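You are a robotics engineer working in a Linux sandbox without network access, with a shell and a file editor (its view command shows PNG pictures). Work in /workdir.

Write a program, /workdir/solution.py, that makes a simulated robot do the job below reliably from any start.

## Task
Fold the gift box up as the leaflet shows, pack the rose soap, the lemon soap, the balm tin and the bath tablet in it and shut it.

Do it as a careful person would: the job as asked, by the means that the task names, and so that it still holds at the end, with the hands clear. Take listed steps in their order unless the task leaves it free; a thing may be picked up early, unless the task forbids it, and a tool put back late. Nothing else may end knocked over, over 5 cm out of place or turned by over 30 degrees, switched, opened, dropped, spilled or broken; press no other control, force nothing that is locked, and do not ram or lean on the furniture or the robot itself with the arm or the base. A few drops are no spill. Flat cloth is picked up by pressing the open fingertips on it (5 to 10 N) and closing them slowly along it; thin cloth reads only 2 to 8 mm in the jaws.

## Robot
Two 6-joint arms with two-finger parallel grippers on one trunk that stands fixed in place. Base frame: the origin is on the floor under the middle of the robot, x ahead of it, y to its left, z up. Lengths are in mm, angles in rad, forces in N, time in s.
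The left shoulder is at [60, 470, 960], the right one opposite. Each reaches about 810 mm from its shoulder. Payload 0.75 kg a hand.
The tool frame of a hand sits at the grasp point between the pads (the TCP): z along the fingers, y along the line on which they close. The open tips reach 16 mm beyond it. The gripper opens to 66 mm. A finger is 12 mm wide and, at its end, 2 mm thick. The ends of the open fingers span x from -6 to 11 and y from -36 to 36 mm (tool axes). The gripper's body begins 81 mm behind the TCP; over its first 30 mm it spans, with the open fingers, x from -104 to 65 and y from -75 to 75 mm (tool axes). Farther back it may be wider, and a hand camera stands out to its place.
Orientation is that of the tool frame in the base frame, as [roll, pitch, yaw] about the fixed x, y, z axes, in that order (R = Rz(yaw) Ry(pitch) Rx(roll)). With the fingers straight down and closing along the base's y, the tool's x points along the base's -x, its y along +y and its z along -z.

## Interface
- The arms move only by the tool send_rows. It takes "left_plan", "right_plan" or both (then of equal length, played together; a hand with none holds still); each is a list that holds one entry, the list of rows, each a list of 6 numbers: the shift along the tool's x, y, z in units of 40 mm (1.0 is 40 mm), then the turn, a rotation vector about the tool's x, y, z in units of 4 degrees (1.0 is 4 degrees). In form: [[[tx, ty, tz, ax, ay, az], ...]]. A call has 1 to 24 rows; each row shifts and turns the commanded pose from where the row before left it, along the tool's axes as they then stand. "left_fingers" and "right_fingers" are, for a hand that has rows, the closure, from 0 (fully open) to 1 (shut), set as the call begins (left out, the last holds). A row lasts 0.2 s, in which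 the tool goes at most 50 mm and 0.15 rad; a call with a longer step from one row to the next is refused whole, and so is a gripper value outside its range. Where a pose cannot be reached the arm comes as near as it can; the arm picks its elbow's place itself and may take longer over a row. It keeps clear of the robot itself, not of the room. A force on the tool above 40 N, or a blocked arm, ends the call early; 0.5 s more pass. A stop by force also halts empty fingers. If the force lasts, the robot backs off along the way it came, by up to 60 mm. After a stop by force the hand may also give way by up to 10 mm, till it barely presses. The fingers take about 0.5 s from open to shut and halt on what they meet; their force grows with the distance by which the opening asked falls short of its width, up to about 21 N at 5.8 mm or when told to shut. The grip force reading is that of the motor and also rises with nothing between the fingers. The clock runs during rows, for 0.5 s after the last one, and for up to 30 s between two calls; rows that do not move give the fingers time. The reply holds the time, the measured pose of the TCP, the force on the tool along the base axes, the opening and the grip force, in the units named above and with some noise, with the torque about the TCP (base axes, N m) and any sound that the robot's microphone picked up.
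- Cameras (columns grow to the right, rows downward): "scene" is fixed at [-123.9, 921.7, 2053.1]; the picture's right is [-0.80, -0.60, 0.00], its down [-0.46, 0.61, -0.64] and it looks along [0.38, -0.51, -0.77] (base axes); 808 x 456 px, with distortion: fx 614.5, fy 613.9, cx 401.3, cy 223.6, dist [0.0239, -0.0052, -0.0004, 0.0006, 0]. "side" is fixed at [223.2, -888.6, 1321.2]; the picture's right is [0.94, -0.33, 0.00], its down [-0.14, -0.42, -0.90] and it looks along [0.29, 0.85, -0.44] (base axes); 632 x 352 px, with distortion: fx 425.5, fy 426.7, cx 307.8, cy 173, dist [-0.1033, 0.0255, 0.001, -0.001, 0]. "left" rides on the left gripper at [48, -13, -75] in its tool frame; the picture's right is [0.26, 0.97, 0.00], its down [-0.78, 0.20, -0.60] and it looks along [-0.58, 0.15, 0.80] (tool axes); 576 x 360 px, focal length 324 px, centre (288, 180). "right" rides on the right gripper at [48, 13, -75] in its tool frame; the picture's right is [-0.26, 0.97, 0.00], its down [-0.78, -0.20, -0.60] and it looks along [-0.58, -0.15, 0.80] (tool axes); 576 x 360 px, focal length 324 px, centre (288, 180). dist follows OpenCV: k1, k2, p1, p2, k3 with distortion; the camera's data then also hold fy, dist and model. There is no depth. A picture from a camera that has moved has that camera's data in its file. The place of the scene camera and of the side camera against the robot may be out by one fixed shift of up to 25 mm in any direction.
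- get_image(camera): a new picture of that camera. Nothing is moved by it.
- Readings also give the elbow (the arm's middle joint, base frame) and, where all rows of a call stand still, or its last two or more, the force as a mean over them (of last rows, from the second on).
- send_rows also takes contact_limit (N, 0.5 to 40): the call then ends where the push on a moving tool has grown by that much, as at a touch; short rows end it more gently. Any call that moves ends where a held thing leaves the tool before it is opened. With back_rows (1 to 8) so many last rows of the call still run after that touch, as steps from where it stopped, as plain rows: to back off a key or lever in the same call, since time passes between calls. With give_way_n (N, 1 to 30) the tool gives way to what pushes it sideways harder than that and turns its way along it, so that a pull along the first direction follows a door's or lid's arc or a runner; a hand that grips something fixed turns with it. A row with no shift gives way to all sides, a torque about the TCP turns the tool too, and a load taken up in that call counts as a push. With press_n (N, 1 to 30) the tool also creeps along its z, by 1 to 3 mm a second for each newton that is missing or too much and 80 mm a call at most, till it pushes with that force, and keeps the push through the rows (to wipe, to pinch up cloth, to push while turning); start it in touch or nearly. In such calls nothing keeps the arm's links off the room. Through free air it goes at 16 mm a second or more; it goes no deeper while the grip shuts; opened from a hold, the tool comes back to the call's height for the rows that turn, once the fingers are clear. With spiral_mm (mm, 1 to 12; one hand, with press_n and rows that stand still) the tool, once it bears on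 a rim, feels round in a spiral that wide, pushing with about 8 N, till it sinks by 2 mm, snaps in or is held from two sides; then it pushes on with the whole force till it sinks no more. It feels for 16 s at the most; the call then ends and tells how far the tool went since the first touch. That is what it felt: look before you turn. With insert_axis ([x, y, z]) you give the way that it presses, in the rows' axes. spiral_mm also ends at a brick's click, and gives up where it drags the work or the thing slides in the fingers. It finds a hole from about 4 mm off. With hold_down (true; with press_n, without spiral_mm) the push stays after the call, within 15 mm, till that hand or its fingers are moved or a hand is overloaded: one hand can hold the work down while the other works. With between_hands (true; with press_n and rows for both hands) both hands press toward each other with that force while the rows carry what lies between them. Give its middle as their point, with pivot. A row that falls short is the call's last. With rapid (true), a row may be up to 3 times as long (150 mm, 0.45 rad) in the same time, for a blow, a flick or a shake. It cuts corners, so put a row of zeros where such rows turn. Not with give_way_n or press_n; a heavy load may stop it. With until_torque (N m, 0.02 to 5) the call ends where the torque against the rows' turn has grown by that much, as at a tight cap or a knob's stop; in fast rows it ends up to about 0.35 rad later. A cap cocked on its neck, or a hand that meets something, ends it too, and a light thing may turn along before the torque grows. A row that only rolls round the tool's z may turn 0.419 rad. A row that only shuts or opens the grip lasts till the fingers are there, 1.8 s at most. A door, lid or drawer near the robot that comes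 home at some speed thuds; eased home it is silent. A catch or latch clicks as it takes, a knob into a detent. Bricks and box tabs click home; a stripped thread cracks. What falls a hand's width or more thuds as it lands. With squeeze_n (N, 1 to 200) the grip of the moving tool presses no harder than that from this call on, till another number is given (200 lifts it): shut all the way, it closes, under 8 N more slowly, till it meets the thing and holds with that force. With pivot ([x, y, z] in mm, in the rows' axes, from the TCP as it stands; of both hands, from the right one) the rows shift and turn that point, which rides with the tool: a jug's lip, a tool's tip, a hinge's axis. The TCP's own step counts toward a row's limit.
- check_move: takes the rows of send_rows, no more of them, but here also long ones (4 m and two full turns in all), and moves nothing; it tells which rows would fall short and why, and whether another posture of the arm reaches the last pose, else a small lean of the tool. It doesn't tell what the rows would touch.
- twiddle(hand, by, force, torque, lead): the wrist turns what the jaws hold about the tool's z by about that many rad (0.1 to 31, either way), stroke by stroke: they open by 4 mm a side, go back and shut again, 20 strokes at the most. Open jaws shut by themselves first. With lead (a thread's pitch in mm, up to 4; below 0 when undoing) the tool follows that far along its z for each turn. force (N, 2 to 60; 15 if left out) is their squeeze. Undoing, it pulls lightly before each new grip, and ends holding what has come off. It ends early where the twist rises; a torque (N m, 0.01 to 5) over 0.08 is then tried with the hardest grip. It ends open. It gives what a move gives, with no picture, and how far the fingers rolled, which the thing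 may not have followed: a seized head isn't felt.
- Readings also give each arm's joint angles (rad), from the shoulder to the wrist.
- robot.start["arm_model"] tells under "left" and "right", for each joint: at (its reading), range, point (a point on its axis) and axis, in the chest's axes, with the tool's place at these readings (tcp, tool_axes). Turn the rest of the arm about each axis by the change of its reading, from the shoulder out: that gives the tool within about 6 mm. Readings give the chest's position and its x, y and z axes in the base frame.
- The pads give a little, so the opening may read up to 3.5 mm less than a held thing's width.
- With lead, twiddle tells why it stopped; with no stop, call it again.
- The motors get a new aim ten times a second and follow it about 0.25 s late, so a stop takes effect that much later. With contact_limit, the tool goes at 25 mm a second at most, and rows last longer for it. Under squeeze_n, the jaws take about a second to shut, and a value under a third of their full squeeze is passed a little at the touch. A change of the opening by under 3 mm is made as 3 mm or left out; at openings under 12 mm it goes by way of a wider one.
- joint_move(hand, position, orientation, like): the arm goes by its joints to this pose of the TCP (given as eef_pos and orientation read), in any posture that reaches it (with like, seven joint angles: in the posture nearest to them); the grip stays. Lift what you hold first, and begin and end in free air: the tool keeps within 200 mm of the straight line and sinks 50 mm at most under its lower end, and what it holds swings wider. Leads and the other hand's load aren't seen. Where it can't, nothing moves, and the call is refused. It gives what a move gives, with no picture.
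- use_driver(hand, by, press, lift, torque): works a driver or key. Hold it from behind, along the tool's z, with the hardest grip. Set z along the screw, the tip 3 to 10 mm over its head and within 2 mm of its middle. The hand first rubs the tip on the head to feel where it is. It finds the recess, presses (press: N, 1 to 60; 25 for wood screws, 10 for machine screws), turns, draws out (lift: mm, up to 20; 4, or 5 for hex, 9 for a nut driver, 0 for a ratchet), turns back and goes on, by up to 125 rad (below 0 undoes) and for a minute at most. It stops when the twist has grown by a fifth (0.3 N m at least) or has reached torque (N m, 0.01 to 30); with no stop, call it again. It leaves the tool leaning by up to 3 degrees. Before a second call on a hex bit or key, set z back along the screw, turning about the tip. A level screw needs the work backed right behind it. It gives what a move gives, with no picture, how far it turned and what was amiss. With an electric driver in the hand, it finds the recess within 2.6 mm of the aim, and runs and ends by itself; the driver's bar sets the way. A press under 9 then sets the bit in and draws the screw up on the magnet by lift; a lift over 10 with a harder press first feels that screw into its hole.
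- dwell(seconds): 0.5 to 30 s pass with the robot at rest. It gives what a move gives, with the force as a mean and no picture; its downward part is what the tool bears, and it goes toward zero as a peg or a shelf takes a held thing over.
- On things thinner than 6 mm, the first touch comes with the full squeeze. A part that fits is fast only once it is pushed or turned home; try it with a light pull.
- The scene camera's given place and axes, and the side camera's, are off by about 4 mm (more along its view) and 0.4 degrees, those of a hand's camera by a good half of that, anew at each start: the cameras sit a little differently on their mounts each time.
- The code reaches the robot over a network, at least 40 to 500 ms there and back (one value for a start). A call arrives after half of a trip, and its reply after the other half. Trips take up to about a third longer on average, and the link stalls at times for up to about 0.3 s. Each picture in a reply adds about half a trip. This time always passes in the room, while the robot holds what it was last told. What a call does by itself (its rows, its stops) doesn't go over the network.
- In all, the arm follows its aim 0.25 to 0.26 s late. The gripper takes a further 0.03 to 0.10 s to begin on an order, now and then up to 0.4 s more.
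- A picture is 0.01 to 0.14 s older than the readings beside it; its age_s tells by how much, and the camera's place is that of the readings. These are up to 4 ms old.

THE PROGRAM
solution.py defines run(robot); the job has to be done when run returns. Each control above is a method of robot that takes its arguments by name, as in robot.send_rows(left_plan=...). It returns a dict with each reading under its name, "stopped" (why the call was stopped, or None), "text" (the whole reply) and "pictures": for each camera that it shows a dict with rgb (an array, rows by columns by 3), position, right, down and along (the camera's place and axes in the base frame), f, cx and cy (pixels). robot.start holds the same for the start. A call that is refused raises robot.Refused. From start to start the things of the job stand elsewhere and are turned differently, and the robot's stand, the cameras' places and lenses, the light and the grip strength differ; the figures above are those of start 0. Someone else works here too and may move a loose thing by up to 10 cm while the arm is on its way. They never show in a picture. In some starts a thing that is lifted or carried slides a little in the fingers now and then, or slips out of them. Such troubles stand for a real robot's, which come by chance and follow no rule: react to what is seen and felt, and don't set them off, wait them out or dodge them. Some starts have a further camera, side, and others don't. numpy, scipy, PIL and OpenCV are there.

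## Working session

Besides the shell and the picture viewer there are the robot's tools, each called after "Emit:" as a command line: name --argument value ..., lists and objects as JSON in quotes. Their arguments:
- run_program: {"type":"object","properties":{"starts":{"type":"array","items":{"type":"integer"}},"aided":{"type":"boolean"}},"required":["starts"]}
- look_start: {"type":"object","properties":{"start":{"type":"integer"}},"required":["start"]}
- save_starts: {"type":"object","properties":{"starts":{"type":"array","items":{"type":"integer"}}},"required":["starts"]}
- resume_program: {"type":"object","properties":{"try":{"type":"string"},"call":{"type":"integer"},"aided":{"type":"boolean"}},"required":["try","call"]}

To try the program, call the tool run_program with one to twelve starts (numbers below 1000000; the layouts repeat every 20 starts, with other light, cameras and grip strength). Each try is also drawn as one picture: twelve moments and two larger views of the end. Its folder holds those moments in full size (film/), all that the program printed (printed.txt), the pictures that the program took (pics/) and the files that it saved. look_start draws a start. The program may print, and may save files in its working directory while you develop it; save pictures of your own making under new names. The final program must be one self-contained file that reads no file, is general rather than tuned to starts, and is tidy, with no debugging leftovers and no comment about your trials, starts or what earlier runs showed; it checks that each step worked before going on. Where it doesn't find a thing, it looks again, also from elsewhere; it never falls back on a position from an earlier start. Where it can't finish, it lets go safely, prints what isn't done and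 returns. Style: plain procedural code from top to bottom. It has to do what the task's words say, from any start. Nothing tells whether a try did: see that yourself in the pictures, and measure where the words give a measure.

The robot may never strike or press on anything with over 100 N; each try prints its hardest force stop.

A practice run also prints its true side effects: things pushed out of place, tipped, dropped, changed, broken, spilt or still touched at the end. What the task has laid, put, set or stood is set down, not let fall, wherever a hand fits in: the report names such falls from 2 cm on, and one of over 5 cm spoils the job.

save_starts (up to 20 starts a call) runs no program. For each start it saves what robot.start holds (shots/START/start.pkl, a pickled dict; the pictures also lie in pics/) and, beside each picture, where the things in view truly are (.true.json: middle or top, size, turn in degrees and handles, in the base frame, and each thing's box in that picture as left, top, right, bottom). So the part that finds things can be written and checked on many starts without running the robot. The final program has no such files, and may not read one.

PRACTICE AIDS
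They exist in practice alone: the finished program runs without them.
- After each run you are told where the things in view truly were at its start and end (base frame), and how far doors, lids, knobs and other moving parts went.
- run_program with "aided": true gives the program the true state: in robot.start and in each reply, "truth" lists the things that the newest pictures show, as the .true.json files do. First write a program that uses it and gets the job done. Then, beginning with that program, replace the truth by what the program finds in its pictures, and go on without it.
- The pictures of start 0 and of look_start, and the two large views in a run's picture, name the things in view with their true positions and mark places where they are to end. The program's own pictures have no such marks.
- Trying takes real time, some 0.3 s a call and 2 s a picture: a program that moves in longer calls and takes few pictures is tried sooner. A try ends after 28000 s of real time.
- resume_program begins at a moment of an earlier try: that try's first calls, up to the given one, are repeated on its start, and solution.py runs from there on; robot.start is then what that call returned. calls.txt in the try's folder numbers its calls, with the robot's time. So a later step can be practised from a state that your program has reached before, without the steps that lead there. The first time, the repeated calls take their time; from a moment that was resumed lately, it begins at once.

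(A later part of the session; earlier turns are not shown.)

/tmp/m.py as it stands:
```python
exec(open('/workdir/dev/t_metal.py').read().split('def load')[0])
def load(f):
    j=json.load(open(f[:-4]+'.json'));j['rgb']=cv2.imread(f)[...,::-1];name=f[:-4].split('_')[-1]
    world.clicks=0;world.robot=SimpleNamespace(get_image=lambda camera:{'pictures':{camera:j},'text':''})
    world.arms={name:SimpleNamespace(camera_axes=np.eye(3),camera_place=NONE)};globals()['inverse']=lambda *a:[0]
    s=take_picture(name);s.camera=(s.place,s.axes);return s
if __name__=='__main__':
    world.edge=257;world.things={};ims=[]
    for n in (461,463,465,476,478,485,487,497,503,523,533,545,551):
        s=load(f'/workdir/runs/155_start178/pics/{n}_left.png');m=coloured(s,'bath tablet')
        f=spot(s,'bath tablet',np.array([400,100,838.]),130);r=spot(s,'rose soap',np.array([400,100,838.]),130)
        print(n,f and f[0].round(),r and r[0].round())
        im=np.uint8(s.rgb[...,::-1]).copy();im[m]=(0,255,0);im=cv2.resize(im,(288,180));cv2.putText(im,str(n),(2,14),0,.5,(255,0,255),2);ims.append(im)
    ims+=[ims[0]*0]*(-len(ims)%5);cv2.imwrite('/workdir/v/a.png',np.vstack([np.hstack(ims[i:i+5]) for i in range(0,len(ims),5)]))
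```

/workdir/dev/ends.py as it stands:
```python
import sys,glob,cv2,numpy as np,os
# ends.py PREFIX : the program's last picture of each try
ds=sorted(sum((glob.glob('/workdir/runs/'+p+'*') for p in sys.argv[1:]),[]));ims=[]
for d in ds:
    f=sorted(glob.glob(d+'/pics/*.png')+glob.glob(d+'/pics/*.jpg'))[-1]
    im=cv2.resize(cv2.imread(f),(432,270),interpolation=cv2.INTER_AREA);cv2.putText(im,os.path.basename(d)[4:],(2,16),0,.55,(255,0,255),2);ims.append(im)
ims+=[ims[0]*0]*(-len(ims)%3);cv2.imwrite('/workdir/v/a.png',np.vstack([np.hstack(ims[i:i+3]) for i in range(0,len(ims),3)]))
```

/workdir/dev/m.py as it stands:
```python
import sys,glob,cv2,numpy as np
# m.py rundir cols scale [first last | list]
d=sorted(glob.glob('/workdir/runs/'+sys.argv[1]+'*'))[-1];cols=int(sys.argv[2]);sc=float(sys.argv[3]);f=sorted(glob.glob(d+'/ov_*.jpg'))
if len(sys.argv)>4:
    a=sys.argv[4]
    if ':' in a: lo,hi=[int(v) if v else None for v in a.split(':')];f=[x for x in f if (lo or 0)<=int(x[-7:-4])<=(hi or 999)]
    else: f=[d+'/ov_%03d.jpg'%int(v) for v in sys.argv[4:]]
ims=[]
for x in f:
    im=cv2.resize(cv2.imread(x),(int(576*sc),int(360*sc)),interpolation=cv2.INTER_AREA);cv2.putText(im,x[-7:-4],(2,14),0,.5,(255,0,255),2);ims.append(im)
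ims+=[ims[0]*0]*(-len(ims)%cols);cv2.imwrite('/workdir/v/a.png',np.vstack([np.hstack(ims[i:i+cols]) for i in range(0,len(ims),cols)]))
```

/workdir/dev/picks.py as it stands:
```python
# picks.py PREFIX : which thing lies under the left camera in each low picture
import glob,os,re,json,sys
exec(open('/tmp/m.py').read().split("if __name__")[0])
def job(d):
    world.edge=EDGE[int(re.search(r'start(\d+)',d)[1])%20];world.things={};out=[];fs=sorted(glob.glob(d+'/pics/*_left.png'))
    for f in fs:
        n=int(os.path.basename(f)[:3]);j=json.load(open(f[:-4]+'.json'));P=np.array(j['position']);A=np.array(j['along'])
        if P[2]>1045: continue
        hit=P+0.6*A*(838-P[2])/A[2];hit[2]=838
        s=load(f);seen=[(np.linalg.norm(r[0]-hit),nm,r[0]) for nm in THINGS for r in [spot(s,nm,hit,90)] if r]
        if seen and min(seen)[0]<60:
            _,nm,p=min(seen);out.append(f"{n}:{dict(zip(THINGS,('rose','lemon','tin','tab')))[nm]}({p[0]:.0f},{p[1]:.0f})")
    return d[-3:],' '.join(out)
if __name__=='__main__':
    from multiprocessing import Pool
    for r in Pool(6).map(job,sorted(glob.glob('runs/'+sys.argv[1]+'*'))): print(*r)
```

```bash
cd /workdir && python3 dev/ends.py 160_; timeout 200 python3 dev/picks.py 160_; cmp solution.py dev/clean_v11.py && cmp solution.py runs/160_start199/solution.py && echo unchanged; grep -n "open(\|pickle\|truth\|print(" solution.py; grep -n -i "start [0-9]\|trial\|debug\|TODO" solution.py
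```

```text
190 40:rose(446,116) 50:tab(370,113) 61:lemon(343,39) 72:tin(426,27) 401:lemon(382,285) 412:rose(462,291) 422:tin(306,286) 434:tab(421,342)
191 51:lemon(352,184) 403:lemon(330,370) 413:rose(428,299) 435:tab(351,289)
192 39:tab(390,240) 49:rose(476,229) 60:lemon(401,148) 70:tin(473,130) 385:lemon(422,288) 396:rose(463,348) 409:tab(497,288) 411:rose(447,251) 421:tin(348,290) 432:tab(503,292)
193 40:rose(441,180) 50:tab(339,174) 61:tin(448,89) 72:lemon(364,86) 393:lemon(303,285) 404:rose(459,287) 414:tin(379,286) 426:tab(419,342)
194 41:tab(450,239) 51:rose(526,229) 62:tin(536,140) 72:lemon(449,128) 382:lemon(398,300) 389:lemon(407,379) 401:lemon(408,377) 412:lemon(410,377) 423:rose(508,357) 434:tin(473,301) 444:tab(552,304)
195 39:tab(415,82) 50:rose(506,53) 61:lemon(412,-19) 71:tin(497,-25) 403:lemon(434,290) 414:rose(473,348) 425:tin(359,291) 435:tab(515,291)
196 39:tab(440,240) 49:rose(530,216) 60:lemon(452,135) 70:tin(556,127) 446:lemon(478,292) 457:rose(519,344) 468:tin(401,286) 478:tab(555,289)
197 40:tab(374,193) 50:rose(449,176) 61:tin(437,96) 72:lemon(356,84) 403:lemon(297,300) 414:rose(408,356) 427:rose(425,335) 429:tab(452,303) 435:rose(424,337) 437:rose(428,329) 439:rose(448,327) 441:rose(453,337) 447:rose(432,333) 470:lemon(362,36) 472:lemon(369,25) 474:lemon(379,26) 480:rose(419,171) 490:tin(369,300) 501:tab(460,301)
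198 40:rose(427,248) 50:tin(443,174) 60:lemon(361,164) 95:lemon(409,253) 416:lemon(338,343) 426:rose(459,284) 438:tin(419,342) 448:tab(342,263)
199 40:tab(422,79) 51:rose(496,77) 62:tin(482,-12) 73:lemon(408,-19) 402:lemon(353,296) 413:rose(463,352) 424:tin(427,298) 434:tab(506,296)
unchanged
1822:            print(f'Stopped, since {trouble}. Not done:', ', '.join(name for name, *_ in STEPS[number:]))
1825:    print('The box is folded, packed and shut.')
```

View /workdir/v/a.png

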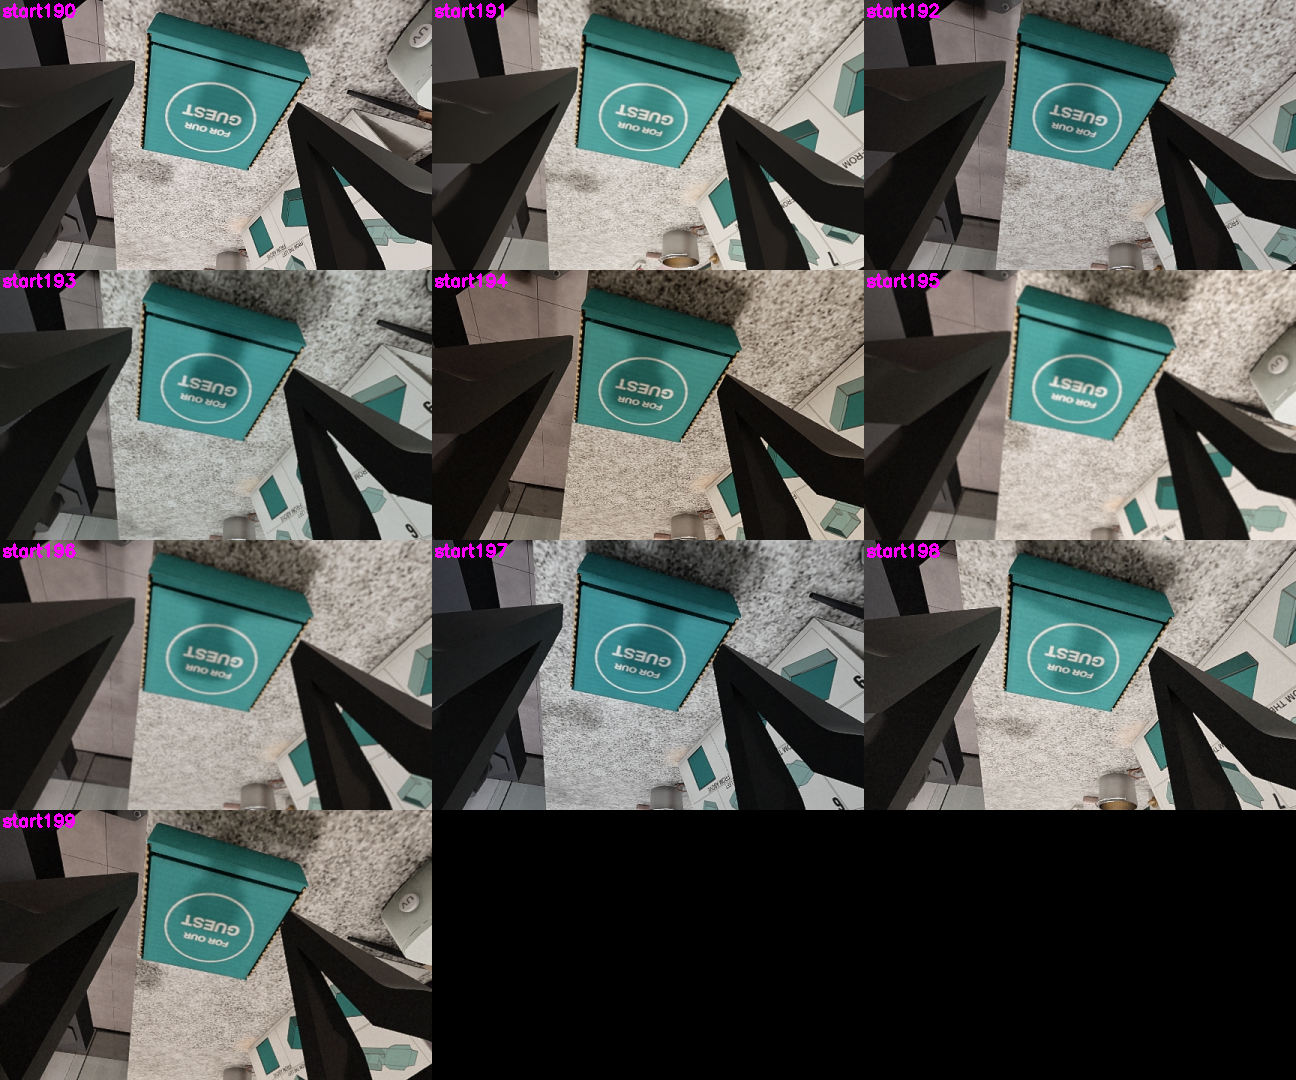

